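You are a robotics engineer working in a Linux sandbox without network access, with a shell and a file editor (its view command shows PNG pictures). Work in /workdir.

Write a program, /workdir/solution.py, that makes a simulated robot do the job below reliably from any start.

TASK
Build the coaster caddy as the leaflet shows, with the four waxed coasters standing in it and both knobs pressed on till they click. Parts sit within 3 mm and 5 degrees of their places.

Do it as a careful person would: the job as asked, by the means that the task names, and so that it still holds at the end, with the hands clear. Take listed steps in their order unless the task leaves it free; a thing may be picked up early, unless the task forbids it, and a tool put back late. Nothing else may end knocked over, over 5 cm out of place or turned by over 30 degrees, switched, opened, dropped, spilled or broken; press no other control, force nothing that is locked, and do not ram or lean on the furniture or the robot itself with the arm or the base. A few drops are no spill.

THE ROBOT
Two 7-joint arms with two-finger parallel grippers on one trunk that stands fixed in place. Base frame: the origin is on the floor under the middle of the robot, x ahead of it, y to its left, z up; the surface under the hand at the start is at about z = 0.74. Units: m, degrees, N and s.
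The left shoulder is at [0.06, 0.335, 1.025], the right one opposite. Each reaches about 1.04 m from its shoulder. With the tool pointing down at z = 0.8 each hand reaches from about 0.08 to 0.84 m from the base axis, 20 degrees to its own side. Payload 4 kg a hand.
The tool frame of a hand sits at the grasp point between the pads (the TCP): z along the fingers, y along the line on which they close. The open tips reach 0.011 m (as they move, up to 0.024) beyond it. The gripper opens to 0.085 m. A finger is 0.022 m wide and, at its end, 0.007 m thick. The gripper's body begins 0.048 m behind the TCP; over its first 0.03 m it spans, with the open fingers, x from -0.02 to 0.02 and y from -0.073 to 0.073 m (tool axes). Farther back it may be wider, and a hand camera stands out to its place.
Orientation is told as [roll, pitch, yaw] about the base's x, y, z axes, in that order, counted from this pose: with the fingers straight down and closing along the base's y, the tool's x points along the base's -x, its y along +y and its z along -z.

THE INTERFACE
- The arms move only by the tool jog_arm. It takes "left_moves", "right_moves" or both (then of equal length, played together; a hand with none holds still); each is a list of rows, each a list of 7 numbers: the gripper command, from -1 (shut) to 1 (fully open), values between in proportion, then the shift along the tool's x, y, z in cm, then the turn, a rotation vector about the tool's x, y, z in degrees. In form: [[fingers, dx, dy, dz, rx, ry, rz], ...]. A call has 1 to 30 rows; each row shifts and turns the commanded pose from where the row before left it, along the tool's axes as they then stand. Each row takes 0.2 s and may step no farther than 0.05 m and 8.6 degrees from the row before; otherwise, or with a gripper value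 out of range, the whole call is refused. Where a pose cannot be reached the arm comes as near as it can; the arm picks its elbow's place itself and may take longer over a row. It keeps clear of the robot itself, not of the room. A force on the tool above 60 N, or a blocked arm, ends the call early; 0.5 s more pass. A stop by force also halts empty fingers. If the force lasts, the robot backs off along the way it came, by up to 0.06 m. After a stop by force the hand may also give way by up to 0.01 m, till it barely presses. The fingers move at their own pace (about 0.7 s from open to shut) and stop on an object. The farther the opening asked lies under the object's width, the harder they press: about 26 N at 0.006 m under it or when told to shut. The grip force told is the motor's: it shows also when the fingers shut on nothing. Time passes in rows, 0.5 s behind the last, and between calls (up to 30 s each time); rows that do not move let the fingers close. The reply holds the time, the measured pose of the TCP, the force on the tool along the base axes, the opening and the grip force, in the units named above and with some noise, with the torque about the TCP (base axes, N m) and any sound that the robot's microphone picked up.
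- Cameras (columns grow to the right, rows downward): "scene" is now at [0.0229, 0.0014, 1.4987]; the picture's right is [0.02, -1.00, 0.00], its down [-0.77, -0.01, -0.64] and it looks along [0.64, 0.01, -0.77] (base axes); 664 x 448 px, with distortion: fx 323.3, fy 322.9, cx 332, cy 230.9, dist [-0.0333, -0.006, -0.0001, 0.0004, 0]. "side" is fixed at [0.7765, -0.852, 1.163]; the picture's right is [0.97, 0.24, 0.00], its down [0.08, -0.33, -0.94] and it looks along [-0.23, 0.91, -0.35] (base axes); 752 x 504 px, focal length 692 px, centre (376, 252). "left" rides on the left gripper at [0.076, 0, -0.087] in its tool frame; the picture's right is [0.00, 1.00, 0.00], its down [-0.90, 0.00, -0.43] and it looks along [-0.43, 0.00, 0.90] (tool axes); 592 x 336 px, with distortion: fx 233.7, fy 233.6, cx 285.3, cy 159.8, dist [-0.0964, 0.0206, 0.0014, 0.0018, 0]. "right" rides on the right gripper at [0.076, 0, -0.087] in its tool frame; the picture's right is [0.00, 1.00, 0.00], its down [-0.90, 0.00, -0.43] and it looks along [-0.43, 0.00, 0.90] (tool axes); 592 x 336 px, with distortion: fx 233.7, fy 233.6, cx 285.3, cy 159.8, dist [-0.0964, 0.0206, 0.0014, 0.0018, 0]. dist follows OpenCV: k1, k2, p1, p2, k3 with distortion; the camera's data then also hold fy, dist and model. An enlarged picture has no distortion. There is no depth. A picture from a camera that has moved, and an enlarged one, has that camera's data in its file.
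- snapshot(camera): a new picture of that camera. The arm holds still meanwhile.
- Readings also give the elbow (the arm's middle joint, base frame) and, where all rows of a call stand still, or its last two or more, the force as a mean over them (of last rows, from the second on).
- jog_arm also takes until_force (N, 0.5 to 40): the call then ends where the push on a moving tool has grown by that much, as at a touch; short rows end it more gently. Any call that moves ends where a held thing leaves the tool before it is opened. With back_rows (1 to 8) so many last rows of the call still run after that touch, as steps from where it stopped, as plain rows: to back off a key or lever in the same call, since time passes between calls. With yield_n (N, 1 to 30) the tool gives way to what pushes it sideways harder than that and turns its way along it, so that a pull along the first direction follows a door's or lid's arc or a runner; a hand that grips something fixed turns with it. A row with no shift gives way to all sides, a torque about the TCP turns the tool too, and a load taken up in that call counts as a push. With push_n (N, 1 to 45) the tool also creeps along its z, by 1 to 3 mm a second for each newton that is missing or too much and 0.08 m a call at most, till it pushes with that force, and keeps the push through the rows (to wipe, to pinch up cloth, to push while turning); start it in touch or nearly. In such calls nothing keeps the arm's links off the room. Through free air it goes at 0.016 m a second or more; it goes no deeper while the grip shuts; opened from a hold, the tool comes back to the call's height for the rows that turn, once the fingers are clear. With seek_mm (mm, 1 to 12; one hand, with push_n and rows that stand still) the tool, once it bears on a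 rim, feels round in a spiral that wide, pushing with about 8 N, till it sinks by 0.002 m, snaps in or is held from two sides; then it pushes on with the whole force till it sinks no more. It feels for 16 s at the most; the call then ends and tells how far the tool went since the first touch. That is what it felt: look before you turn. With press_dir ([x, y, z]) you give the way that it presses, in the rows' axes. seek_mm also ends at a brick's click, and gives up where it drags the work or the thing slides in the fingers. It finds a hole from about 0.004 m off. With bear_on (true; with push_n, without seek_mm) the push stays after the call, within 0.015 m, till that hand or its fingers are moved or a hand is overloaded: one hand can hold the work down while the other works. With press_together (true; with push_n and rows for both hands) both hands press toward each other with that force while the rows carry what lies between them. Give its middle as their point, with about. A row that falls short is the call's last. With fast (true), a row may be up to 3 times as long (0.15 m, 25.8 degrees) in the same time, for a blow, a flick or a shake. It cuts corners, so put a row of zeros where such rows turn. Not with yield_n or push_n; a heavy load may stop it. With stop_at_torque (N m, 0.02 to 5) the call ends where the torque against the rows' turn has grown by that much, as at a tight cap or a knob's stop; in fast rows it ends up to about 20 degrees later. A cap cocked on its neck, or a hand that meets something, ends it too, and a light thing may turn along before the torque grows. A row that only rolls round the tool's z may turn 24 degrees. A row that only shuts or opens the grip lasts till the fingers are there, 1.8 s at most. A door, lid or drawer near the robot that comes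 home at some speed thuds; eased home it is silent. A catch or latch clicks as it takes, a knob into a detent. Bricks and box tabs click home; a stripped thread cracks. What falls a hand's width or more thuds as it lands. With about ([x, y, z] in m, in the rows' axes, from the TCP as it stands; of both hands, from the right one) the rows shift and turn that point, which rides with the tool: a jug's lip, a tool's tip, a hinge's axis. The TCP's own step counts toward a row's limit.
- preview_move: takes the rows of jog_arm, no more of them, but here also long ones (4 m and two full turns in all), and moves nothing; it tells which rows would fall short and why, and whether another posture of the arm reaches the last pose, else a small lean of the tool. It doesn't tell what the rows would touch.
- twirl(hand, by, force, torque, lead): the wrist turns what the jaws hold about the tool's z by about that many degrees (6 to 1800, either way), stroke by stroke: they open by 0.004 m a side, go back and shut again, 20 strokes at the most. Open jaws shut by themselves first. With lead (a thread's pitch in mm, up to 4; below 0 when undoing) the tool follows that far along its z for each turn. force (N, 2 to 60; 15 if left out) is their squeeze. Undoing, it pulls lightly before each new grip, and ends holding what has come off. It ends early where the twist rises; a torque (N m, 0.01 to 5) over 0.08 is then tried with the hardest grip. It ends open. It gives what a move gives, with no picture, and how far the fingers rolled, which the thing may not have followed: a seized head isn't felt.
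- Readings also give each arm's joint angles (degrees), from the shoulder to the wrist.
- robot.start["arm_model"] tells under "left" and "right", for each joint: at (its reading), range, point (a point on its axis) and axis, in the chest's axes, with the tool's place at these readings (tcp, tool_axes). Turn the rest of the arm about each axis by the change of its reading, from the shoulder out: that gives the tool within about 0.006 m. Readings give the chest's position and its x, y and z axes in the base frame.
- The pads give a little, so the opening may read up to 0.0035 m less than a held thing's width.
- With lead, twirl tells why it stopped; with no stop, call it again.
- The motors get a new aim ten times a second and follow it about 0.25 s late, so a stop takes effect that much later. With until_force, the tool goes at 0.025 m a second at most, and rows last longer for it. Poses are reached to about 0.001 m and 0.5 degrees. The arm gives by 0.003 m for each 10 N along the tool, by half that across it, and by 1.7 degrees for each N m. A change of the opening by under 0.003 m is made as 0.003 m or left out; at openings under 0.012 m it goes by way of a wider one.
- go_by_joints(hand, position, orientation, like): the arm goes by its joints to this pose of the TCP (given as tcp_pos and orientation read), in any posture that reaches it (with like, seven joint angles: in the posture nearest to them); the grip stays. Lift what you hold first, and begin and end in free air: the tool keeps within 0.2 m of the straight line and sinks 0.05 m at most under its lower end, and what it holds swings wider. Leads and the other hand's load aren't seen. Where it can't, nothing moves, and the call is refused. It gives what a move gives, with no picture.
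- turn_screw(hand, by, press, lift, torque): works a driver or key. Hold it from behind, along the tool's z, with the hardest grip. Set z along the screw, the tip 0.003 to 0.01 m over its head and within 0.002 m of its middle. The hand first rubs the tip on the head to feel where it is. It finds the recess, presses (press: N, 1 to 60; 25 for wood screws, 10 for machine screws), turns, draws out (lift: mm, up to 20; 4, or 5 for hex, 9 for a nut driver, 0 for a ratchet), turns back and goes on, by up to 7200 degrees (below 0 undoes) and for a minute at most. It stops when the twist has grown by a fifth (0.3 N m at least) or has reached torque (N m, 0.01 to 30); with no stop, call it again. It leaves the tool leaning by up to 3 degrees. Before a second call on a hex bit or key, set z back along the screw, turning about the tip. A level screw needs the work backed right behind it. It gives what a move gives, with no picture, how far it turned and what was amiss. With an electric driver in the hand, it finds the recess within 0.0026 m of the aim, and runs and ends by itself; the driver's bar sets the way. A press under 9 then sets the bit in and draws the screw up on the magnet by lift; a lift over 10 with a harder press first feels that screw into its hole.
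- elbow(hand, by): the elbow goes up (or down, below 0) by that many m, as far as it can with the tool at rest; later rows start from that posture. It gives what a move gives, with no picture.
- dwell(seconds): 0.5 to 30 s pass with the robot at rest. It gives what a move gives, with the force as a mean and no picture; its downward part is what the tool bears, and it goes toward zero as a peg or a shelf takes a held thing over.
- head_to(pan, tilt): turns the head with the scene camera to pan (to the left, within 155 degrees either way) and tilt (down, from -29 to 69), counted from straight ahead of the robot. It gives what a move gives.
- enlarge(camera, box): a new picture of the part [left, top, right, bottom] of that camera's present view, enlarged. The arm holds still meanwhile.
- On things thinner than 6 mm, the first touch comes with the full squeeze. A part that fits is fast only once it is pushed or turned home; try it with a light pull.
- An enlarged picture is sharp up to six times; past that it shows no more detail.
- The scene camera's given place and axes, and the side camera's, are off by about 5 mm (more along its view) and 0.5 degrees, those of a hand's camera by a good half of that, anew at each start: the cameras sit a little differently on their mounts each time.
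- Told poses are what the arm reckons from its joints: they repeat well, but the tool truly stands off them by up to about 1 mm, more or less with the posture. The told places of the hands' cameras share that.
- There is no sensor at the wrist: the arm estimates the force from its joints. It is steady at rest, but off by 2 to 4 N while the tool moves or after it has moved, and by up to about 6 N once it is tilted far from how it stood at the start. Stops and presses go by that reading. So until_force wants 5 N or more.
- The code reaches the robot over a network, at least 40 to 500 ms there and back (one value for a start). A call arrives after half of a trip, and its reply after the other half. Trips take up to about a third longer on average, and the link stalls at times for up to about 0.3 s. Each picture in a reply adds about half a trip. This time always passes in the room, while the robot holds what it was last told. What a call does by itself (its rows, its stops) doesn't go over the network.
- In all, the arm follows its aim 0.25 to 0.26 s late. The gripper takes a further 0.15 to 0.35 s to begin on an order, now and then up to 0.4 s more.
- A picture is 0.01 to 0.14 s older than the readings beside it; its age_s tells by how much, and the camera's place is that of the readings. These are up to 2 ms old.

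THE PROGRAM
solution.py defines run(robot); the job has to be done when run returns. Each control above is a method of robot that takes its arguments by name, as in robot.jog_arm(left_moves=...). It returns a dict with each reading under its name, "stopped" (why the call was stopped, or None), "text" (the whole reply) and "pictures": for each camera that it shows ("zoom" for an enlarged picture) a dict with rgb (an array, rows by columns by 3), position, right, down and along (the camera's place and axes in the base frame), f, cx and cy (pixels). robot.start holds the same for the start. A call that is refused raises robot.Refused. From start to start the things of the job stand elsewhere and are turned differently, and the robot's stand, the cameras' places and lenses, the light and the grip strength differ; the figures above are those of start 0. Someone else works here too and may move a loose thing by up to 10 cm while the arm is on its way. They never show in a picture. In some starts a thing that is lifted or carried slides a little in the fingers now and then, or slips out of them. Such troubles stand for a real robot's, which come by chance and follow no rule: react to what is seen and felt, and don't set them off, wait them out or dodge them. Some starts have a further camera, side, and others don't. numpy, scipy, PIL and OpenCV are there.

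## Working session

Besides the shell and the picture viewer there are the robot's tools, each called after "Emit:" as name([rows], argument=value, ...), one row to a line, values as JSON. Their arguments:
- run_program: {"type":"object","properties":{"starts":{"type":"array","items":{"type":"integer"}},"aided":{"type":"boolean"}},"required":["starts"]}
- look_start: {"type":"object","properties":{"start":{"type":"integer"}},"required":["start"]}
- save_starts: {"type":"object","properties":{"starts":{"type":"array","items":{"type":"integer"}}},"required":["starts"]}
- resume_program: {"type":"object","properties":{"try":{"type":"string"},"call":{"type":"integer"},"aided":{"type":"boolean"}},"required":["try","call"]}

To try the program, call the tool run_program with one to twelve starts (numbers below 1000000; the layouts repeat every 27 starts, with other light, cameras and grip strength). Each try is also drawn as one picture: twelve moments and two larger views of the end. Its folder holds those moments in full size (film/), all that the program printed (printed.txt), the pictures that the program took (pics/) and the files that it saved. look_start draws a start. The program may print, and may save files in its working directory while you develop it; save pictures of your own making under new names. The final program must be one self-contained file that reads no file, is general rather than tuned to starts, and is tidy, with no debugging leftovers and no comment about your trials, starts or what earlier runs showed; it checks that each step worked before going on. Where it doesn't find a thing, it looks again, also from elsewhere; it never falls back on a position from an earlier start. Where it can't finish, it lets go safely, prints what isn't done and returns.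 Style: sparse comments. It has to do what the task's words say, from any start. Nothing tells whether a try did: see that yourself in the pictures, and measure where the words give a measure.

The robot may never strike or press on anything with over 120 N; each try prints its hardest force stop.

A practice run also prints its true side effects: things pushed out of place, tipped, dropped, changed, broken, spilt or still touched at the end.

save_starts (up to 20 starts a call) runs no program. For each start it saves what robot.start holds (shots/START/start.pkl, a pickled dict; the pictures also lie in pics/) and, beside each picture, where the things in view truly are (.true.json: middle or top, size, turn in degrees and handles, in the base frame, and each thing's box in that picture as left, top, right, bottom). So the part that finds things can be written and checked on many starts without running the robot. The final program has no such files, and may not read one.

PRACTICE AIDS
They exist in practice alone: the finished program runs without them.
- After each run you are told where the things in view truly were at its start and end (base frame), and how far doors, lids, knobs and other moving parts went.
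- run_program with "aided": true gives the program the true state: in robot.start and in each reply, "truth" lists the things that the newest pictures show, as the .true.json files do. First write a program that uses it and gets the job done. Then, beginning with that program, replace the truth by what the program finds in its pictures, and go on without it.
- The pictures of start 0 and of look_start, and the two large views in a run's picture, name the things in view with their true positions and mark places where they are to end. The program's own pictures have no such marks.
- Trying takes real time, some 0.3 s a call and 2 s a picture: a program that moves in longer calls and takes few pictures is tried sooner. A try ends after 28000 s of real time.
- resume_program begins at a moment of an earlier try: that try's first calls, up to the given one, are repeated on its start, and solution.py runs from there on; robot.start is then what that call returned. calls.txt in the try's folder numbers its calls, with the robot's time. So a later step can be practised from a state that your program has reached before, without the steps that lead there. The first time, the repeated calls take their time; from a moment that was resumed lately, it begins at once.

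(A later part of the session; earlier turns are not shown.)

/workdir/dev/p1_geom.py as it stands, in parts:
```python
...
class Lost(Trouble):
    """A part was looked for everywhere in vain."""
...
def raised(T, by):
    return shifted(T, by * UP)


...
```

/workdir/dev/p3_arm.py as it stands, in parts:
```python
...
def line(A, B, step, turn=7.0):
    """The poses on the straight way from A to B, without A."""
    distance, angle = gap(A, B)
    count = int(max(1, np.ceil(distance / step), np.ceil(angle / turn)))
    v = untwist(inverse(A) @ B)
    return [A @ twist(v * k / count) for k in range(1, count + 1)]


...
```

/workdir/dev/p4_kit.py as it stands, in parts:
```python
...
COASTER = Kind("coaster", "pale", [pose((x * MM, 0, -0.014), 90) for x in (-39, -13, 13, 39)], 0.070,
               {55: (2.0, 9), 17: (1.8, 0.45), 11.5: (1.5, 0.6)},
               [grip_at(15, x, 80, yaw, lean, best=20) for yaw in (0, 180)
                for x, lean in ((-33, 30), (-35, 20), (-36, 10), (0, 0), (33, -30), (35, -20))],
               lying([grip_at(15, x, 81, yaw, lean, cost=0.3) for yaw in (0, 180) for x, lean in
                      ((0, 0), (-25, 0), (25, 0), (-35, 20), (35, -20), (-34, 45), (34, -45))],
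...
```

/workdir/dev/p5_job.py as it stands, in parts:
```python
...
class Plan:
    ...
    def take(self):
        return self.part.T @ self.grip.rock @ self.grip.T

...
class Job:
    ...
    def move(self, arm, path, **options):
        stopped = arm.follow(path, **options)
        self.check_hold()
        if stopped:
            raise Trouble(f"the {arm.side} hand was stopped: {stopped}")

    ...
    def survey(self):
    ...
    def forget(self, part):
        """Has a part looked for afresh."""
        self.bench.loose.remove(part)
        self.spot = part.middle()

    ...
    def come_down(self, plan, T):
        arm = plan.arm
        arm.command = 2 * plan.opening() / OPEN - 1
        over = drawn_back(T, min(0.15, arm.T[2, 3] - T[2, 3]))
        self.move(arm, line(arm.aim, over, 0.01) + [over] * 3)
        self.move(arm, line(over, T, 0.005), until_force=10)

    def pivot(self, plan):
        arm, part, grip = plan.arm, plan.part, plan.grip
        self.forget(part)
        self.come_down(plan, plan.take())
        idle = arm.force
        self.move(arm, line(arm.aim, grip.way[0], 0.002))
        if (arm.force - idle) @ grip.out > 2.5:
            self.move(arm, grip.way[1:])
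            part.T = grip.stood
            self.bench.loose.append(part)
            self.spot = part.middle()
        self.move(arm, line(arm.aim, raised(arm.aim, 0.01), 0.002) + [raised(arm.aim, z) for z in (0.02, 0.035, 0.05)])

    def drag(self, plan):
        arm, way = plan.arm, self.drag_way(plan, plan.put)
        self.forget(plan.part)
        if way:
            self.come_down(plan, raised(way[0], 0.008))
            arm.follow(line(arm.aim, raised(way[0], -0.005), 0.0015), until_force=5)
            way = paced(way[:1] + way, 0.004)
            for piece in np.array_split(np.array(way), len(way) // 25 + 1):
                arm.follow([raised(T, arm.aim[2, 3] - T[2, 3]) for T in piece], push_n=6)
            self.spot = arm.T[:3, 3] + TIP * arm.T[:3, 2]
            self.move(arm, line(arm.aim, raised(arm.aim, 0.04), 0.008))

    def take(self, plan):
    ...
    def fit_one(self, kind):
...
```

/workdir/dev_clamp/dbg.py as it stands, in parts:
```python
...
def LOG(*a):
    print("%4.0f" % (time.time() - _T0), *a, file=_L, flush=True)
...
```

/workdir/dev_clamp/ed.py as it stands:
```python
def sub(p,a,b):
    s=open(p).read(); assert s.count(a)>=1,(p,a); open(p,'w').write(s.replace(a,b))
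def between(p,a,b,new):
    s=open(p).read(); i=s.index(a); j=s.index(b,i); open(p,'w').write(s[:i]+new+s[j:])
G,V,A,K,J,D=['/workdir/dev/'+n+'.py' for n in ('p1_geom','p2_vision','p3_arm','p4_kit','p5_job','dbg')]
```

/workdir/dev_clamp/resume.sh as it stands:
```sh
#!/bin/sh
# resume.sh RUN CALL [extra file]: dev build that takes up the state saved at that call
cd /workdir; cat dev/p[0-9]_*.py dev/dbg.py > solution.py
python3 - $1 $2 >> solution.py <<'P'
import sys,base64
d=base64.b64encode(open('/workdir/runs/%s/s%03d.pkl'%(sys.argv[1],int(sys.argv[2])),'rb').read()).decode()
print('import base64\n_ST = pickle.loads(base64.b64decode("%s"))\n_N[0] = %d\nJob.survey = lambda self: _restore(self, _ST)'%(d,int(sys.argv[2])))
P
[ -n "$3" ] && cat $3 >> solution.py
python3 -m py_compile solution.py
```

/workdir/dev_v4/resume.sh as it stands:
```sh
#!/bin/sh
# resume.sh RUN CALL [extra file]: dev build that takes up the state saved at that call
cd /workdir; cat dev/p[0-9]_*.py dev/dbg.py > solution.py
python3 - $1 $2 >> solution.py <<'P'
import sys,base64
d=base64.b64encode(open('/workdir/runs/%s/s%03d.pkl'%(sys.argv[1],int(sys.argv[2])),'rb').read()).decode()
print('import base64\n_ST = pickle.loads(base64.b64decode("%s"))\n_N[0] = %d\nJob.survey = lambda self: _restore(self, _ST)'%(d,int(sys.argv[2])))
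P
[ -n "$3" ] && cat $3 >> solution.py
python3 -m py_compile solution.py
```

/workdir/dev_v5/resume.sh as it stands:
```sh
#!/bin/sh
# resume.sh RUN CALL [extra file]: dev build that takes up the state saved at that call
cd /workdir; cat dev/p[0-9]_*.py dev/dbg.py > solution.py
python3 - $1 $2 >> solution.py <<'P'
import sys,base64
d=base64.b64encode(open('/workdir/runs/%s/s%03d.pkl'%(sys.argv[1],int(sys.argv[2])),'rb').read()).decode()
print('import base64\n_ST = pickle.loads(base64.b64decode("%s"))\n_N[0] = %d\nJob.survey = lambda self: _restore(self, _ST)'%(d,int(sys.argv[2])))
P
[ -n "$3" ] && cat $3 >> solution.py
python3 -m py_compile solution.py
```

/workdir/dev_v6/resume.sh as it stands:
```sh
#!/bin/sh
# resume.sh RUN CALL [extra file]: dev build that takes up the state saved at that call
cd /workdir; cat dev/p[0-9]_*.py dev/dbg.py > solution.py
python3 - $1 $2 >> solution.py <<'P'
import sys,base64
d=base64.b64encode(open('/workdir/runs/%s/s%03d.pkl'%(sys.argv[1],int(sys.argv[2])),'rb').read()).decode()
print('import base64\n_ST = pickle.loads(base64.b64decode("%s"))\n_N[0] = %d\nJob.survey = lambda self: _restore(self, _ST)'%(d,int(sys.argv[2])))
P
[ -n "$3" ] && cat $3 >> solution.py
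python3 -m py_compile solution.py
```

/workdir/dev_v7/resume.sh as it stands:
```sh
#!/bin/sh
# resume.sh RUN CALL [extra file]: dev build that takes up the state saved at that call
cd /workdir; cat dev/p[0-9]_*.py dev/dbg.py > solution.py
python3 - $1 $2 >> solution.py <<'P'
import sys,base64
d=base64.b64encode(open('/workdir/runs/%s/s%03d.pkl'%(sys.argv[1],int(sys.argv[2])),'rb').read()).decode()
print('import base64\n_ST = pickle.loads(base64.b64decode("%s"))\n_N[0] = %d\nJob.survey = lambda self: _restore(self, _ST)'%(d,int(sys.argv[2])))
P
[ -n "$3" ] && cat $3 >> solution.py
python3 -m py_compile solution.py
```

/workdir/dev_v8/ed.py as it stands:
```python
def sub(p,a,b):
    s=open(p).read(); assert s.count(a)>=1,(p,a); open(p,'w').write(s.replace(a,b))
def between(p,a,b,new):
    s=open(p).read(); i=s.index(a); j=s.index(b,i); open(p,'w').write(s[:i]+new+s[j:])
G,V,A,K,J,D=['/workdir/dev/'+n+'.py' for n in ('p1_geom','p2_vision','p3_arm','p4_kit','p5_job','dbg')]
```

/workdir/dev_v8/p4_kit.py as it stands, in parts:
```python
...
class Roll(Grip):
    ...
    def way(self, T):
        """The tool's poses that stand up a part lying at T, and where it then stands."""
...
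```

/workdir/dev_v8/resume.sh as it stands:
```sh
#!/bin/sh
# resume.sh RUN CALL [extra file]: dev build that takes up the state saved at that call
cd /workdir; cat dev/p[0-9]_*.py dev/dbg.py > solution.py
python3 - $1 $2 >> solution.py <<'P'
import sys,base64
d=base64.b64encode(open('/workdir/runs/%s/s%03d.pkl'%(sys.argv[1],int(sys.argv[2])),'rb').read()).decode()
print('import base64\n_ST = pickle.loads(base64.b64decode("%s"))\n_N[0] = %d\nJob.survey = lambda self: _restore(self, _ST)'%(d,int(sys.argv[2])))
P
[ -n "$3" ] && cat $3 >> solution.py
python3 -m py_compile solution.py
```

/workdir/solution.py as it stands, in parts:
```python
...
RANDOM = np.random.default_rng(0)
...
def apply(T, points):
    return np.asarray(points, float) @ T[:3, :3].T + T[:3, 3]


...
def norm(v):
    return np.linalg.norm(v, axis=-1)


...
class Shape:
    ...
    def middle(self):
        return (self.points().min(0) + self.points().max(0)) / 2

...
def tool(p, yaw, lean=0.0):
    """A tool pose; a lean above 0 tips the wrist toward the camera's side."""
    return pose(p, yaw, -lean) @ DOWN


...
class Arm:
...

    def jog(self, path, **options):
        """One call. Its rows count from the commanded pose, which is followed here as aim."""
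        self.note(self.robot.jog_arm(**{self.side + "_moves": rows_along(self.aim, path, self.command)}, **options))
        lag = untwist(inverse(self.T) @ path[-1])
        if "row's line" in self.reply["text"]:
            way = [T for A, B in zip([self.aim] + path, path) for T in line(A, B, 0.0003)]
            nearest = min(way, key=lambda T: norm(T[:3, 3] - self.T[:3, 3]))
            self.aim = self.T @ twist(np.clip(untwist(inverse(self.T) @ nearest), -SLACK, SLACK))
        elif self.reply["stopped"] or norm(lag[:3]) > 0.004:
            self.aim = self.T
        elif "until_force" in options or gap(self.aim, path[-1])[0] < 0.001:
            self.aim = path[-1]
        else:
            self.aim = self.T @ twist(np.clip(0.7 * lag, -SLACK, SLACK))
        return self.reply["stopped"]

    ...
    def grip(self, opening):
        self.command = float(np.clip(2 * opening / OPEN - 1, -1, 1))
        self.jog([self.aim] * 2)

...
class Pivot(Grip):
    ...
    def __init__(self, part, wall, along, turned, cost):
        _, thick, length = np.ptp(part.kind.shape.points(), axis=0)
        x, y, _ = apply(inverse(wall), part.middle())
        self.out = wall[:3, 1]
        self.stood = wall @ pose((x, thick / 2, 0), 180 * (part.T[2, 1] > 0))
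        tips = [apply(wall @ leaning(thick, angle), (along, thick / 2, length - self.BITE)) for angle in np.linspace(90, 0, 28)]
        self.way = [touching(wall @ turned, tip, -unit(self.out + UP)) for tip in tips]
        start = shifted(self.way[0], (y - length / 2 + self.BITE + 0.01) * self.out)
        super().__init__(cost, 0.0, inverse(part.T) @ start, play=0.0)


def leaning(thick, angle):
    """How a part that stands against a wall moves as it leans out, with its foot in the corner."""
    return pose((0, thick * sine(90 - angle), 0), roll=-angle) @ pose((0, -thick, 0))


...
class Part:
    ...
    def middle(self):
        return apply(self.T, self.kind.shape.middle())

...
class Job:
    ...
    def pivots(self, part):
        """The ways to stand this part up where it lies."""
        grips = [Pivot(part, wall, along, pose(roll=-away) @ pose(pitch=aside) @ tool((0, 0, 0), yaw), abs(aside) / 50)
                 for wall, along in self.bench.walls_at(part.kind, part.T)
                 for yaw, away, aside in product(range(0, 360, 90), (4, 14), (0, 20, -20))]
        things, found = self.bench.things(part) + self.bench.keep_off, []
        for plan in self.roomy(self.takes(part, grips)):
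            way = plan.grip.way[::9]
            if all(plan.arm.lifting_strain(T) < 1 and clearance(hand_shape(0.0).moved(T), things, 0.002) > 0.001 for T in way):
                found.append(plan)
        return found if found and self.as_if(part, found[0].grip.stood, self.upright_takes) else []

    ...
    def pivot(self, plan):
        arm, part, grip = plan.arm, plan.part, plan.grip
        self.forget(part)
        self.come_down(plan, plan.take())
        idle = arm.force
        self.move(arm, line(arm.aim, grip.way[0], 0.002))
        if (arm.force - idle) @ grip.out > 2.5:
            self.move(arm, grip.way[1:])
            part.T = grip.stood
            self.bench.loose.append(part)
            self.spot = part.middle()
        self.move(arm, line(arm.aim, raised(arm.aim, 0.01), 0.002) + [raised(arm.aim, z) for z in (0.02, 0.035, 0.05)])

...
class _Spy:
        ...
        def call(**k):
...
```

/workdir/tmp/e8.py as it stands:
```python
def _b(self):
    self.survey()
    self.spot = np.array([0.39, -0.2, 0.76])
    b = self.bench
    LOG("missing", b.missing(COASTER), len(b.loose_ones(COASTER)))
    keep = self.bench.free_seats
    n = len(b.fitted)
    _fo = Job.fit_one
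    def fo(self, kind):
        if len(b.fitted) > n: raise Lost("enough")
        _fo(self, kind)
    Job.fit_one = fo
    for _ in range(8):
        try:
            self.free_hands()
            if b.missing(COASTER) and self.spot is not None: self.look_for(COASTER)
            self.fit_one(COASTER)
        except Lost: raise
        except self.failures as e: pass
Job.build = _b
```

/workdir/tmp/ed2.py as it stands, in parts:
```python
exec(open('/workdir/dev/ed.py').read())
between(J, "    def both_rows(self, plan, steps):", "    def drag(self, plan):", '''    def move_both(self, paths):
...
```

View /workdir/runs/056_start92/film.png

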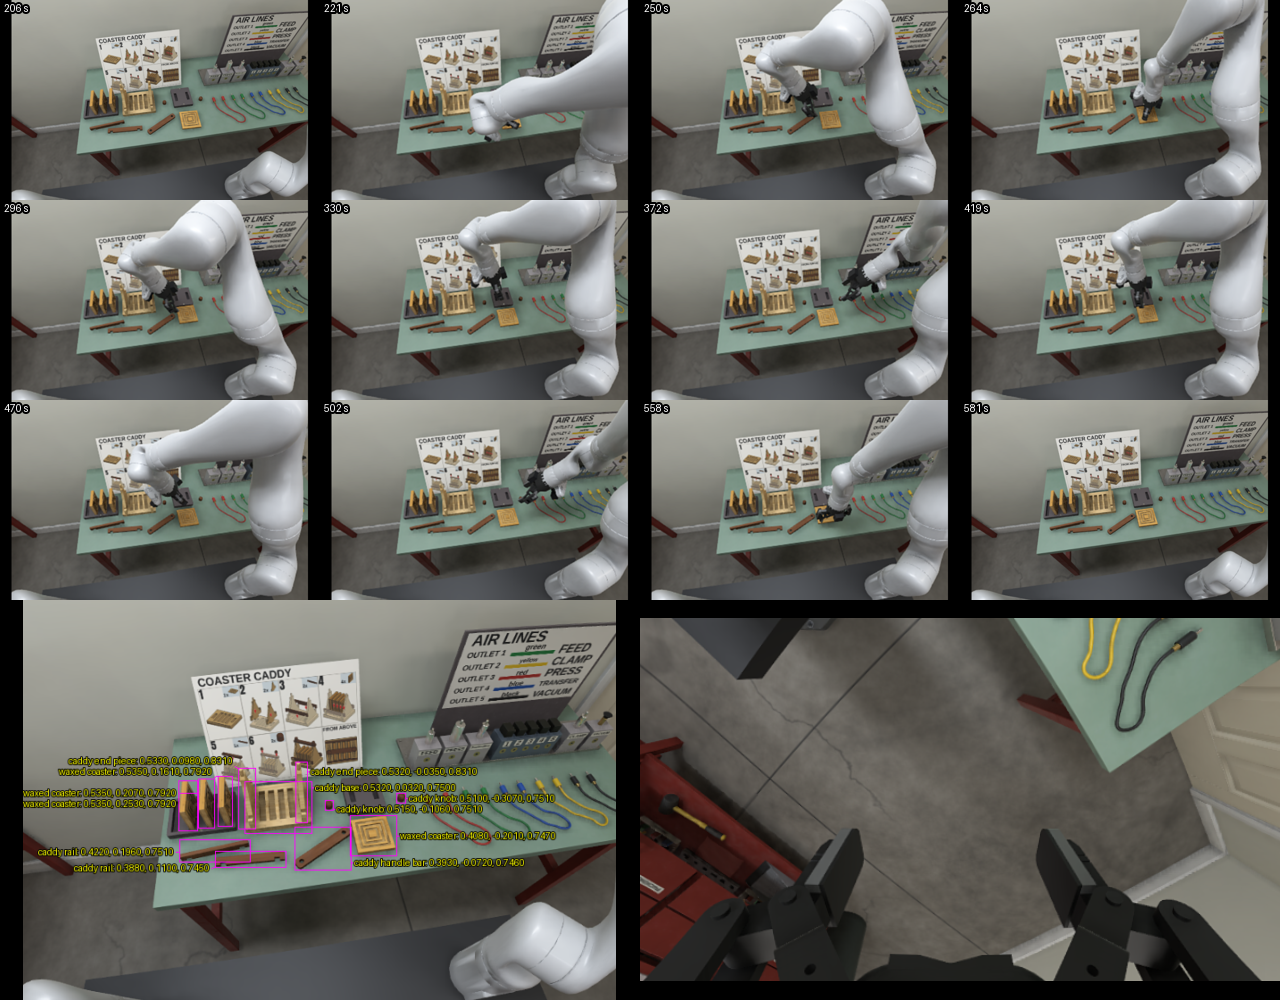

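```bash
cd /workdir && cat > tmp/ed1.py <<'E'
exec(open('/workdir/dev/ed.py').read())
sub(J,"""        if (arm.force - idle) @ grip.out > 2.5:
""","""        arm.aim = grip.way[0]
        if (arm.force - idle) @ grip.out > 2.5:
""")
sub(J,"tool((0, 0, 0), yaw), abs(aside) / 50)","tool((0, 0, 0), yaw), abs(aside) / 50 + 0.3 * (yaw % 180 == 0))")
E
python3 tmp/ed1.py; grep -v "    fit\|      true" runs/056_start92/log.txt | cut -c1-230 | grep -A10 "PLAN coaster Pivot" | tail -11; dev/resume.sh 056_start92 173 tmp/e8.py; sed -i 's/    self.spot = np.array(\[0.39, -0.2, 0.76\])/    self.spot = None/' solution.py
```

```text
 419 PLAN coaster Pivot right cost 0.36 part (379.6 -200.9 747.5 | [-90.    0.  -90.2]) grip (2.7 -22.5 -21.6 | [177.  86.  87.]) rock 0 seat False 0.0
 419   #333 preview every row is in reach
 420   #334 t555 r 1  [0.4828, -0.2414, 0.8684] [0.0, -29.9, 143.7] F [-1.1, -0.4, -1.2] w 0.0852 J [  9  45  16  83 -26  82 -20]  
 421   #335 t557 r 8  [0.3577, -0.2034, 0.8297] [-0.4, 4.1, -179.8] F [-0.4, -1.2, -0.2] w 0.0852 J [ 36  22  15 131 -10  24 -13]  
 424   #337 snapshot right
 426   #338 t560 r 4  [0.3571, -0.2033, 0.8296] [0.2, 4.0, -179.9] F [0.5, -1.1, 0.2] w 0.0 J [ 37  22  16 131 -10  25 -14]  
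 429   #339 t563 r 12 {'until_force': 10} [0.3577, -0.2031, 0.7703] [0.2, 3.9, -179.9] F [-0.2, -0.3, 0.5] w 0.0 J [ 31  32   9 133 -14  12 -10]  
 432   #340 t566 r 10  [0.371, -0.2035, 0.7696] [0.3, 3.2, -179.8] F [-8.5, 0.7, 2.4] w 0.0 J [ 30  33   9 130 -13  15 -10]  
 441   #341 t572 r 27  [0.4668, -0.2038, 0.8591] [-0.3, 5.2, 179.9] F [-1.4, 0.6, 7.2] w 0.0 J [ 30  27  16 112 -10  38  -8]  
 444   #342 t574 r 9  [0.4655, -0.2041, 0.9052] [-0.2, 4.8, 179.9] F [0.3, 0.7, -1.2] w 0.0 J [ 31  22  18 108  -8  46 -10]  
 445   #343 preview every row is in reach
```

Emit:
resume_program(try="056_start92", call=173, aided=true)

```text
start 92: the program ran to its end; ended at 580 s after 179 calls; force stops 0; side effects: none; picture: runs/057_start92/film.png
truly, at the start (base frame, m): caddy base middle [0.532, 0.032, 0.75], turned -90.0 degrees; waxed coaster middle [0.535, 0.299, 0.792], turned 0.0 degrees; waxed coaster middle [0.535, 0.253, 0.792], turned 0.0 degrees; waxed coaster middle [0.535, 0.207, 0.792], turned 0.0 degrees; waxed coaster middle [0.535, 0.161, 0.792], turned 0.0 degrees; caddy end piece middle [0.535, -0.173, 0.83], turned -90.0 degrees; caddy rail middle [0.372, 0.139, 0.751], turned -92.0 degrees; caddy end piece middle [0.535, -0.237, 0.83], turned -90.0 degrees; caddy rail middle [0.422, 0.196, 0.751], turned -85.0 degrees; caddy handle bar middle [0.393, -0.072, 0.746], turned -61.0 degrees; caddy knob middle [0.51, -0.307, 0.751], turned 37.0 degrees; caddy knob middle [0.515, -0.106, 0.751], turned -90.0 degrees; coaster caddy leaflet middle [0.72, -0.013, 0.873], turned -89.0 degrees; red hose plug middle [0.495, -0.378, 0.747], turned -90.0 degrees; red hose plug middle [0.495, -0.432, 0.747], turned -90.0 degrees
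truly, at the end (base frame, m): caddy base middle [0.532, 0.032, 0.75], turned -90.0 degrees; waxed coaster middle [0.426, -0.208, 0.747], turned 90.0 degrees; waxed coaster middle [0.535, 0.253, 0.792], turned 0.0 degrees; waxed coaster middle [0.535, 0.207, 0.792], turned 0.0 degrees; waxed coaster middle [0.535, 0.161, 0.792], turned 0.0 degrees; caddy end piece middle [0.533, 0.098, 0.831], turned -90.0 degrees; caddy rail middle [0.388, 0.11, 0.745], turned -93.0 degrees; caddy end piece middle [0.532, -0.035, 0.831], turned -90.0 degrees; caddy rail middle [0.422, 0.196, 0.751], turned -85.0 degrees; caddy handle bar middle [0.393, -0.072, 0.746], turned -61.0 degrees; caddy knob middle [0.51, -0.307, 0.751], turned 37.0 degrees; caddy knob middle [0.515, -0.106, 0.751], turned -90.0 degrees
```

```bash
cd /workdir && grep -v "    fit\|      true" runs/057_start92/log.txt | cut -c1-230 | grep -A12 "PLAN coaster Pivot"; grep -n "PLAN\|TROUBLE\|LOCATED\|truth\|STATE\|NOTE proud\|missing" runs/057_start92/log.txt | cut -c1-260; ls runs/057_start92/film
```

```text
  82 PLAN coaster Pivot right cost 0.43 part (378.6 -208.2 747.5 | [-90.   -0.  -90.2]) grip (-2.6 -22.5 -21.6 | [177.4  86.   87.4]) rock 0 seat False 0.0
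  82   #175 preview every row is in reach
  83   #176 t298 r 1  [0.4327, -0.1386, 0.8688] [0.4, -30.0, -95.4] F [-0.9, 0.3, -0.2] w 0.0848 J [50 42 13 89 14 71 40]  
  86   #177 t301 r 14  [0.3567, -0.2048, 0.8302] [-0.1, 4.2, -180.0] F [1.2, 0.7, -0.6] w 0.0848 J [ 43  22  24 131 -18  25  -5]  
  88   #179 snapshot right
  90   #180 t305 r 4  [0.3567, -0.2048, 0.8301] [0.0, 4.1, -179.8] F [1.2, 0.8, -0.5] w 0.0 J [ 43  22  24 131 -18  26  -5]  
  93   #181 t308 r 12 {'until_force': 10} [0.3564, -0.2052, 0.7697] [0.0, 4.1, -179.8] F [0.0, 0.9, 0.9] w 0.0 J [ 34  32  13 134 -25  12   2]  
  96   #182 t311 r 11  [0.3707, -0.2055, 0.77] [0.0, 3.3, -179.7] F [-9.3, 0.9, 2.5] w 0.0 J [ 33  33  14 131 -24  15   2]  
 105   #183 t317 r 27  [0.4616, -0.2053, 0.8589] [-0.1, 4.5, -179.8] F [-2.2, 0.2, 10.1] w 0.0 J [ 37  28  26 112 -17  39  -1]  
 108   #184 t319 r 8  [0.4605, -0.2053, 0.9033] [0.0, 4.1, -179.8] F [0.2, 0.4, -1.3] w 0.0 J [ 38  23  28 109 -13  47  -4]  
 108 STATE at call 184
 114   #185 preview every row is in reach
 114 PLAN coaster Grip right cost 2.05 part (472.1 -208.3 740.0 | [ 0.  0. 90.]) grip (43.2 -0.0 102.6 | [  0. -20. 180.]) rock 0 seat (-39.0 0.0 -14.0 | [ 0.  0. 90.]) 2
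--
 168 PLAN coaster Pivot right cost 0.50 part (417.6 -255.4 747.5 | [-90.   0.  -0.]) grip (-69.1 -22.5 50.0 | [-90.   0. 176.]) rock 0 seat False 0.0
 169   #216 preview every row is in reach
 169   #217 t364 r 1  [0.5179, -0.1551, 0.909] [-0.1, -29.9, -130.9] F [-1.1, -0.7, -1.2] w 0.0848 J [35 53 19 57 -1 98 29]  
 172   #218 t366 r 9  [0.3486, -0.2049, 0.8339] [0.2, 4.2, -180.0] F [1.9, 0.8, -0.8] w 0.0848 J [ 47  21  28 132 -18  26  -5]  
 174   #220 snapshot right
 176   #221 t370 r 4  [0.3476, -0.2049, 0.8338] [-0.1, 4.2, 180.0] F [0.6, 0.3, -1.5] w 0.0 J [ 46  21  27 132 -19  26  -4]  
 180   #222 t374 r 13 {'until_force': 10} [0.3479, -0.2048, 0.7702] [-0.1, 4.1, -180.0] F [-0.1, -0.9, 0.1] w 0.0 J [ 35  32  13 135 -28  11   4]  
 186   #223 t377 r 15  [0.3707, -0.2052, 0.7705] [0.0, 3.2, -179.8] F [-8.8, -0.4, 2.1] w 0.0 J [ 34  33  15 131 -26  16   4]  
 194   #224 t383 r 27  [0.4619, -0.205, 0.8591] [-0.2, 4.4, -179.9] F [-1.7, -1.5, 10.9] w 0.0 J [ 38  28  27 112 -18  40   0]  
 196   #225 t386 r 8  [0.4604, -0.2055, 0.9041] [-0.1, 4.0, -179.9] F [-0.4, -0.8, -0.5] w 0.0 J [ 40  23  29 109 -14  48  -3]  
 196 STATE at call 225
 203   #226 preview every row is in reach
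 203 PLAN coaster Grip right cost 2.40 part (472.1 -207.9 740.0 | [ 0.  0. 90.]) grip (-43.2 0.0 102.6 | [  0. -20.   0.]) rock 0 seat (39.0 0.0 -14.0 | [  0.   0. -90.]) 2
--
 321 PLAN coaster Pivot right cost 0.44 part (380.4 -220.1 747.5 | [-90.   -0.  -89.9]) grip (-8.7 -22.5 -21.6 | [-179.3   86.    90.7]) rock 0 seat False 0.0
 322   #294 preview every row is in reach
 322   #295 t490 r 1  [0.4938, -0.1972, 0.8681] [0.0, -30.1, -161.4] F [-1.5, -1.7, -0.5] w 0.0852 J [ 40  60  54  68 -32 100  28]  
 324   #296 t492 r 6  [0.3588, -0.2116, 0.8299] [-0.2, 3.9, -180.0] F [0.0, -0.1, 0.6] w 0.0852 J [ 70  35  67 132 -52  41  34]  
 325   #298 snapshot right
 327   #299 t495 r 4  [0.3583, -0.2113, 0.8298] [0.0, 4.2, 179.6] F [-0.4, -0.7, 0.1] w 0.0 J [ 71  35  67 132 -52  41  34]  
 330   #300 t498 r 12 {'until_force': 10} [0.3582, -0.2114, 0.7695] [0.1, 4.1, 179.7] F [-0.6, -0.9, 0.7] w 0.0 J [ 61  42  54 135 -70  34  49]  
 333   #301 t501 r 10  [0.3707, -0.2115, 0.7698] [0.1, 3.3, -179.8] F [-9.7, -0.4, 3.8] w 0.0 J [ 60  43  54 132 -67  36  46]  
 340   #302 t507 r 27  [0.4617, -0.2112, 0.8591] [-0.1, 4.4, -179.8] F [-2.8, 0.4, 13.4] w 0.0 J [ 60  40  66 113 -48  53  30]  
 342   #303 t509 r 8  [0.4608, -0.2109, 0.9041] [0.1, 4.1, -179.8] F [0.3, -0.5, -1.0] w 0.0 J [ 64  36  71 110 -41  59  24]  
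 342 STATE at call 303
 346   #304 preview every row is in reach
 346 PLAN coaster Grip right cost 2.49 part (472.1 -220.1 740.0 | [ 0.  0. 90.]) grip (45.0 -0.0 100.8 | [  0. -30. 180.]) rock 0 seat (-39.0 0.0 -14.0 | [ 0.  0. 90.]) 2
1:  81 missing 0 4
2:  81 STATE at call 173
4:  82 PLAN coaster Pivot right cost 0.43 part (378.6 -208.2 747.5 | [-90.   -0.  -90.2]) grip (-2.6 -22.5 -21.6 | [177.4  86.   87.4]) rock 0 seat False 0.0
18: 108 STATE at call 184
20: 114 PLAN coaster Grip right cost 2.05 part (472.1 -208.3 740.0 | [ 0.  0. 90.]) grip (43.2 -0.0 102.6 | [  0. -20. 180.]) rock 0 seat (-39.0 0.0 -14.0 | [ 0.  0. 90.]) 2
53: 163 LOCATED coaster True loose [('(377.4 110.5 745.0 | [90.  -0.  87.1])', array([388.4, 110. , 745. ])), ('(417.6 -255.4 747.5 | [-90.   0.  -0.])', array([ 417.6, -207.9,  747.5]))] fitted 2
54: 163       truth [([0.417, -0.208, 0.747], 90.0, 0), ([0.535, 0.253, 0.792], 0.0, 90), ([0.535, 0.207, 0.792], 0.0, 90), ([0.535, 0.161, 0.792], 0.0, 90), ([0.72, -0.013, 0.873], -89.0, 0)]
55: 163 STATE at call 214
57: 168 PLAN coaster Pivot right cost 0.50 part (417.6 -255.4 747.5 | [-90.   0.  -0.]) grip (-69.1 -22.5 50.0 | [-90.   0. 176.]) rock 0 seat False 0.0
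71: 196 STATE at call 225
73: 203 PLAN coaster Grip right cost 2.40 part (472.1 -207.9 740.0 | [ 0.  0. 90.]) grip (-43.2 0.0 102.6 | [  0. -20.   0.]) rock 0 seat (39.0 0.0 -14.0 | [  0.   0. -90.]) 2
114: 247 LOCATED coaster True loose [('(377.8 114.0 745.0 | [90.   0.  87.5])', array([388.8, 113.5, 745. ])), ('(368.0 -207.6 747.5 | [-90.   0. -90.])', array([ 415.5, -207.6,  747.5]))] fitted 2
115: 247       truth [([0.414, -0.207, 0.747], 90.0, 0), ([0.535, 0.253, 0.792], 0.0, 90), ([0.535, 0.207, 0.792], 0.0, 90), ([0.535, 0.161, 0.792], 0.0, 90), ([0.72, -0.013, 0.873], -89.0, 0)]
116: 247 STATE at call 256
118: 254 PLAN coaster Drag right cost -0.95 part (368.0 -207.6 747.5 | [-90.   0. -90.]) grip (0.0 -23.7 47.5 | [90. 75.  0.]) rock 0 seat False 0.0
158: 316 LOCATED coaster True loose [('(377.8 114.0 745.0 | [90.   0.  87.5])', array([388.8, 113.5, 745. ])), ('(380.4 -220.1 747.5 | [-90.   -0.  -89.9])', array([ 427.9, -220.1,  747.5]))] fitted 2
159: 316       truth [([0.427, -0.22, 0.747], 90.0, 0), ([0.535, 0.253, 0.792], 0.0, 90), ([0.535, 0.207, 0.792], 0.0, 90), ([0.535, 0.161, 0.792], 0.0, 90), ([0.72, -0.013, 0.873], -89.0, 0)]
160: 316 STATE at call 292
162: 321 PLAN coaster Pivot right cost 0.44 part (380.4 -220.1 747.5 | [-90.   -0.  -89.9]) grip (-8.7 -22.5 -21.6 | [-179.3   86.    90.7]) rock 0 seat False 0.0
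176: 342 STATE at call 303
178: 346 PLAN coaster Grip right cost 2.49 part (472.1 -220.1 740.0 | [ 0.  0. 90.]) grip (45.0 -0.0 100.8 | [  0. -30. 180.]) rock 0 seat (-39.0 0.0 -14.0 | [ 0.  0. 90.]) 2
212: 389 LOCATED coaster True loose [('(377.8 114.0 745.0 | [90.   0.  87.5])', array([388.8, 113.5, 745. ])), ('(463.4 -219.8 747.5 | [-90.  -0.  90.])', array([ 415.9, -219.8,  747.5]))] fitted 2
213: 389       truth [([0.415, -0.219, 0.747], 90.0, 0), ([0.535, 0.253, 0.792], 0.0, 90), ([0.535, 0.207, 0.792], 0.0, 90), ([0.535, 0.161, 0.792], 0.0, 90), ([0.72, -0.013, 0.873], -89.0, 0)]
214: 389 STATE at call 335
216: 395 PLAN coaster Drag right cost -0.96 part (463.4 -219.8 747.5 | [-90.  -0.  90.]) grip (0.0 -23.7 47.5 | [ -90.  -30. -180.]) rock 0 seat False 0.0
00_206s.png
01_232s.png
02_264s.png
03_281s.png
04_317s.png
05_355s.png
06_394s.png
07_439s.png
08_489s.png
09_516s.png
10_573s.png
11_580s.png
```

```bash
cd /workdir && cat > tmp/e9.py <<'E'
def _t(self, tag):
    for cam in ("right", "scene"):
        r = self.robot.snapshot(camera=cam)
        ts = [t for t in r["truth"] if "waxed" in t["name"] and t["centre"][1] < 0]
        if ts: break
    LOG("NOTE", tag, [(t["centre"], t.get("yaw"), t.get("tilt")) for t in ts], np.round(self.arms[1].T[:3,3]*1000,1), self.arms[1].force)
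def _pv(self, plan):
    arm, part, grip = plan.arm, plan.part, plan.grip
    self.come_down(plan, plan.take())
    self.move(arm, line(arm.aim, grip.way[0], 0.002)); arm.aim = grip.way[0]
    _t(self, 0)
    for a, b in ((1, 6), (6, 12), (12, 18), (18, 22), (22, 24), (24, 26), (26, 28)):
        self.move(arm, grip.way[a:b]); arm.aim = grip.way[b - 1]
        _t(self, "%.0f %s" % (90 * (b - 1) / 27, np.round(grip.way[b-1][:3,3]*1000,1)))
    for z in (0.002, 0.004, 0.006, 0.01, 0.05):
        self.move(arm, line(arm.aim, raised(grip.way[-1], z), 0.002))
        _t(self, "up %.3f" % z)
    raise Lost("enough")
Job.pivot = _pv
def _b(self):
    self.survey(); self.fit_one(COASTER)
Job.build = _b
Job.finish = lambda s: None
E
dev/resume.sh 056_start92 173 tmp/e9.py
```

```text
(no output)
```

Emit:
resume_program(try="056_start92", call=173, aided=true)

```text
start 92: the program ran to its end; ended at 334 s after 37 calls; force stops 0; side effects: none; picture: runs/058_start92/film.png
truly, at the start (base frame, m): caddy base middle [0.532, 0.032, 0.75], turned -90.0 degrees; waxed coaster middle [0.535, 0.299, 0.792], turned 0.0 degrees; waxed coaster middle [0.535, 0.253, 0.792], turned 0.0 degrees; waxed coaster middle [0.535, 0.207, 0.792], turned 0.0 degrees; waxed coaster middle [0.535, 0.161, 0.792], turned 0.0 degrees; caddy end piece middle [0.535, -0.173, 0.83], turned -90.0 degrees; caddy rail middle [0.372, 0.139, 0.751], turned -92.0 degrees; caddy end piece middle [0.535, -0.237, 0.83], turned -90.0 degrees; caddy rail middle [0.422, 0.196, 0.751], turned -85.0 degrees; caddy handle bar middle [0.393, -0.072, 0.746], turned -61.0 degrees; caddy knob middle [0.51, -0.307, 0.751], turned 37.0 degrees; caddy knob middle [0.515, -0.106, 0.751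], turned -90.0 degrees; coaster caddy leaflet middle [0.72, -0.013, 0.873], turned -89.0 degrees; red hose plug middle [0.495, -0.378, 0.747], turned -90.0 degrees; red hose plug middle [0.495, -0.432, 0.747], turned -90.0 degrees
truly, at the end (base frame, m): caddy base middle [0.532, 0.032, 0.75], turned -90.0 degrees; waxed coaster middle [0.469, -0.209, 0.787], turned 90.0 degrees; waxed coaster middle [0.535, 0.253, 0.792], turned 0.0 degrees; waxed coaster middle [0.535, 0.207, 0.792], turned 0.0 degrees; waxed coaster middle [0.535, 0.161, 0.792], turned 0.0 degrees; caddy end piece middle [0.533, 0.098, 0.831], turned -90.0 degrees; caddy rail middle [0.388, 0.11, 0.745], turned -93.0 degrees; caddy end piece middle [0.532, -0.035, 0.831], turned -90.0 degrees; caddy rail middle [0.422, 0.196, 0.751], turned -85.0 degrees; caddy handle bar middle [0.393, -0.072, 0.746], turned -61.0 degrees; caddy knob middle [0.51, -0.307, 0.751], turned 37.0 degrees; caddy knob middle [0.515, -0.106, 0.751], turned -90.0 degrees; red hose plug middle [0.495, -0.378, 0.747], turned -90.0 degrees; red hose plug middle [0.495, -0.432, 0.747], turned -90.0 degrees; red trainer hose middle [0.403, -0.443, 0.744]; green hose plug middle [0.495, -0.49, 0.747], turned -90.0 degrees
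Stopped: enough. Not fitted: 2 x rail, 4 x coaster, 1 x handle bar, 2 x knob
```

```bash
cd /workdir && grep NOTE runs/058_start92/log.txt | cut -c1-220; ls runs/058_start92/pics | tail -30 | tr '\n' ' '
```

```text
  19 NOTE 0 [([0.43, -0.208, 0.747], 90.0, 0)] [ 370.8 -205.5  770.6] [-9.5  0.6  3. ]
  23 NOTE 17 [ 378.7 -205.5  795.8] [([0.429, -0.209, 0.76], 90.0, 15)] [ 372.4 -205.6  795.2] [-8.4  0.6  0.5]
  27 NOTE 37 [ 390.6 -205.5  822.9] [([0.434, -0.209, 0.773], 90.0, 35)] [ 383.8 -205.7  823.9] [-11.3  -0.7   5.4]
  31 NOTE 57 [ 411.8 -205.5  842.7] [([0.446, -0.208, 0.783], 90.0, 58)] [ 409.  -205.3  847.3] [-7.6 -0.6  9.9]
  34 NOTE 70 [ 429.9 -205.5  850.6] [([0.456, -0.208, 0.787], 90.0, 73)] [ 430.1 -205.   855.4] [-2.4 -0.6  9.6]
  37 NOTE 77 [ 439.8 -205.5  852.8] [([0.462, -0.208, 0.787], 90.0, 80)] [ 441.1 -205.1  857.6] [-2.2 -0.1  8.4]
  40 NOTE 83 [ 450.  -205.5  853.8] [([0.467, -0.208, 0.788], 90.0, 86)] [ 451.3 -204.8  858.3] [-0.5  0.   8.7]
  43 NOTE 90 [ 460.6 -205.5  853.5] [([0.471, -0.208, 0.788], 90.0, 93)] [ 462.  -205.   859.1] [-2.4 -0.1  8.8]
  45 NOTE up 0.002 [([0.471, -0.208, 0.788], 90.0, 93)] [ 462.1 -205.   859.2] [-1.6 -0.3  4.1]
  48 NOTE up 0.004 [([0.471, -0.208, 0.788], 90.0, 93)] [ 460.5 -205.1  859. ] [-0.8  0.9  9.3]
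  51 NOTE up 0.006 [([0.47, -0.208, 0.788], 90.0, 92)] [ 460.1 -204.8  859.1] [-0.3  0.6  7.4]
  54 NOTE up 0.010 [([0.469, -0.209, 0.787], 90.0, 90)] [ 459.3 -205.6  859.2] [ 0.6 -0.7  0. ]
  60 NOTE up 0.050 [([0.469, -0.209, 0.787], 90.0, 90)] [ 461.  -205.4  903.8] [-0.6 -0.8 -1.2]
224_right.json 224_right.png 226_right.json 226_right.png 228_right.json 228_right.png 230_right.json 230_right.png 232_right.json 232_right.png 234_right.json 234_right.png 236_right.json 236_right.png 238_right.json 238_right.png 240_right.json 240_right.png 242_right.json 242_right.png 244_right.json 244_right.png 247_right.json 247_right.png 248_left.json 248_left.png 249_right.json 249_right.png 250_scene.json 250_scene.png 
```

```bash
cd /workdir && cat > tmp/ed1.py <<'E'
exec(open('/workdir/dev/ed.py').read())
between(J,"    def pivot(self, plan):","    def drag(self, plan):","""    def pivot(self, plan):
        arm, part, grip = plan.arm, plan.part, plan.grip
        self.forget(part)
        self.come_down(plan, plan.take())
        idle = arm.force
        self.move(arm, line(arm.aim, grip.way[0], 0.002), bearing=True)
        if (arm.force - idle) @ grip.out > 2.5:
            self.move(arm, grip.way[1:], bearing=True)
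            part.T = grip.stood
            self.bench.loose.append(part)
            self.spot = part.middle()
        self.move(arm, line(arm.aim, raised(arm.aim, 0.008), 0.0005) + [raised(arm.aim, z) for z in (0.012, 0.02, 0.035, 0.05)])

""")
sub(K,"np.linspace(90, 0, 28)","np.linspace(90, 3, 28)")
sub(A,'''    def jog(self, path, **options):
        """One call. Its rows count from the commanded pose, which is followed here as aim."""''','''    def jog(self, path, bearing=False, **options):
        """One call. Its rows count from the commanded pose, followed here as aim; a tool that bears on something lags it."""''')
sub(A,'''        elif self.reply["stopped"] or norm(lag[:3]) > 0.004:
            self.aim = self.T
        elif "until_force" in options or''','''        elif self.reply["stopped"] or (norm(lag[:3]) > 0.004 and not bearing):
            self.aim = self.T
        elif bearing or "until_force" in options or''')
E
python3 tmp/ed1.py; sed -n '/def pivot(self/,/def drag(/p' dev/p5_job.py; dev/resume.sh 056_start92 173 tmp/e8.py; sed -i 's/    self.spot = np.array(\[0.39, -0.2, 0.76\])/    self.spot = None/; s/for _ in range(8):/for _ in range(4):/' solution.py
```

```text
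    def pivot(self, plan):
        arm, part, grip = plan.arm, plan.part, plan.grip
        self.forget(part)
        self.come_down(plan, plan.take())
        idle = arm.force
        self.move(arm, line(arm.aim, grip.way[0], 0.002), bearing=True)
        if (arm.force - idle) @ grip.out > 2.5:
            self.move(arm, grip.way[1:], bearing=True)
            part.T = grip.stood
            self.bench.loose.append(part)
            self.spot = part.middle()
        self.move(arm, line(arm.aim, raised(arm.aim, 0.008), 0.0005) + [raised(arm.aim, z) for z in (0.012, 0.02, 0.035, 0.05)])

    def drag(self, plan):
```

Emit:
resume_program(try="056_start92", call=173, aided=true)

```text
start 92: the program ran to its end; ended at 379 s after 42 calls; force stops 0; side effects: none; picture: runs/059_start92/film.png
truly, at the start (base frame, m): caddy base middle [0.532, 0.032, 0.75], turned -90.0 degrees; waxed coaster middle [0.535, 0.299, 0.792], turned 0.0 degrees; waxed coaster middle [0.535, 0.253, 0.792], turned 0.0 degrees; waxed coaster middle [0.535, 0.207, 0.792], turned 0.0 degrees; waxed coaster middle [0.535, 0.161, 0.792], turned 0.0 degrees; caddy end piece middle [0.535, -0.173, 0.83], turned -90.0 degrees; caddy rail middle [0.372, 0.139, 0.751], turned -92.0 degrees; caddy end piece middle [0.535, -0.237, 0.83], turned -90.0 degrees; caddy rail middle [0.422, 0.196, 0.751], turned -85.0 degrees; caddy handle bar middle [0.393, -0.072, 0.746], turned -61.0 degrees; caddy knob middle [0.51, -0.307, 0.751], turned 37.0 degrees; caddy knob middle [0.515, -0.106, 0.751], turned -90.0 degrees; coaster caddy leaflet middle [0.72, -0.013, 0.873], turned -89.0 degrees; red hose plug middle [0.495, -0.378, 0.747], turned -90.0 degrees; red hose plug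 middle [0.495, -0.432, 0.747], turned -90.0 degrees
truly, at the end (base frame, m): caddy base middle [0.53, 0.032, 0.75], turned -91.0 degrees; waxed coaster middle [0.53, -0.008, 0.793], turned 179.0 degrees; waxed coaster middle [0.535, 0.253, 0.792], turned 0.0 degrees; waxed coaster middle [0.535, 0.207, 0.792], turned 0.0 degrees; waxed coaster middle [0.535, 0.161, 0.792], turned 0.0 degrees; caddy end piece middle [0.532, 0.098, 0.831], turned -91.0 degrees; caddy rail middle [0.388, 0.11, 0.745], turned -93.0 degrees; caddy end piece middle [0.529, -0.035, 0.831], turned -91.0 degrees; caddy rail middle [0.422, 0.196, 0.751], turned -85.0 degrees; caddy handle bar middle [0.393, -0.072, 0.746], turned -61.0 degrees; caddy knob middle [0.51, -0.307, 0.751], turned 37.0 degrees; caddy knob middle [0.515, -0.106, 0.751], turned -90.0 degrees
Stopped: enough. Not fitted: 2 x rail, 3 x coaster, 1 x handle bar, 2 x knob
```

```bash
cd /workdir && grep -v "    fit\|      true" runs/059_start92/log.txt | cut -c1-230 | grep -A12 "PLAN coaster Pivot"; grep -n "PLAN\|TROUBLE\|LOCATED\|truth\|STATE\|NOTE proud\|missing" runs/059_start92/log.txt | cut -c1-260
```

```text
   1 PLAN coaster Pivot right cost 0.43 part (378.6 -208.2 747.5 | [-90.   -0.  -90.2]) grip (-2.6 -22.5 -21.6 | [177.4  86.   87.4]) rock 0 seat False 0.0
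   2   #175 preview every row is in reach
   2   #176 t298 r 1  [0.4326, -0.1388, 0.8686] [0.4, -30.0, -95.4] F [-0.9, 0.2, -0.2] w 0.0848 J [50 42 13 89 14 71 40]  
   5   #177 t301 r 14  [0.3568, -0.2052, 0.83] [-0.1, 4.2, -179.9] F [1.7, 0.9, -0.6] w 0.0848 J [ 43  22  24 131 -18  25  -5]  
   7   #179 snapshot right
   8   #180 t305 r 4  [0.3568, -0.2051, 0.83] [-0.1, 4.1, 179.7] F [1.9, 0.6, -0.1] w 0.0 J [ 43  22  24 131 -18  26  -5]  
  11   #181 t308 r 12 {'until_force': 10} [0.3564, -0.2051, 0.7693] [0.0, 4.0, 179.7] F [0.2, 0.8, 0.6] w 0.0 J [ 34  32  13 134 -26  12   2]  
  14   #182 t310 r 11  [0.3707, -0.2055, 0.7703] [0.0, 3.3, 179.9] F [-8.6, 1.2, 2.4] w 0.0 J [ 33  33  14 131 -24  15   2]  
  22   #183 t317 r 27  [0.4572, -0.2053, 0.8584] [-0.2, 4.3, 179.9] F [-2.3, -0.4, 10.7] w 0.0 J [ 37  27  26 113 -17  39  -1]  
  28   #184 t322 r 21  [0.4555, -0.2058, 0.9043] [-0.1, 4.0, 179.9] F [0.5, -0.2, -1.0] w 0.0 J [ 39  23  28 110 -13  47  -4]  
  28 STATE at call 184
  34   #185 preview every row is in reach
  34 PLAN coaster Grip right cost 2.06 part (472.1 -208.3 740.0 | [ 0.  0. 90.]) grip (43.2 -0.0 102.6 | [  0. -20. 180.]) rock 0 seat (-39.0 0.0 -14.0 | [ 0.  0. 90.]) 2
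1:   0 missing 0 4
2:   0 STATE at call 173
4:   1 PLAN coaster Pivot right cost 0.43 part (378.6 -208.2 747.5 | [-90.   -0.  -90.2]) grip (-2.6 -22.5 -21.6 | [177.4  86.   87.4]) rock 0 seat False 0.0
18:  28 STATE at call 184
20:  34 PLAN coaster Grip right cost 2.06 part (472.1 -208.3 740.0 | [ 0.  0. 90.]) grip (43.2 -0.0 102.6 | [  0. -20. 180.]) rock 0 seat (-39.0 0.0 -14.0 | [ 0.  0. 90.]) 2
60:  90 TROUBLE enough
```

```bash
cd /workdir && cat > tmp/ed1.py <<'E'
exec(open('/workdir/dev/ed.py').read())
sub(K,"""        tips = [apply(wall @ leaning(thick, angle), (along, thick / 2, length - self.BITE)) for angle in np.linspace(90, 3, 28)]
""","""        angles = np.linspace(90, RANDOM.uniform(2.5, 4.5), 28)  # it falls upright by itself, but tips if pushed too far
        tips = [apply(wall @ leaning(thick, angle), (along, thick / 2, length - self.BITE)) for angle in angles]
""")
E
python3 tmp/ed1.py; cp -r dev dev_v9; cat dev/p[0-9]_*.py dev/dbg.py dev/drop.py > solution.py; python3 -m py_compile solution.py
```

```text
(no output)
```

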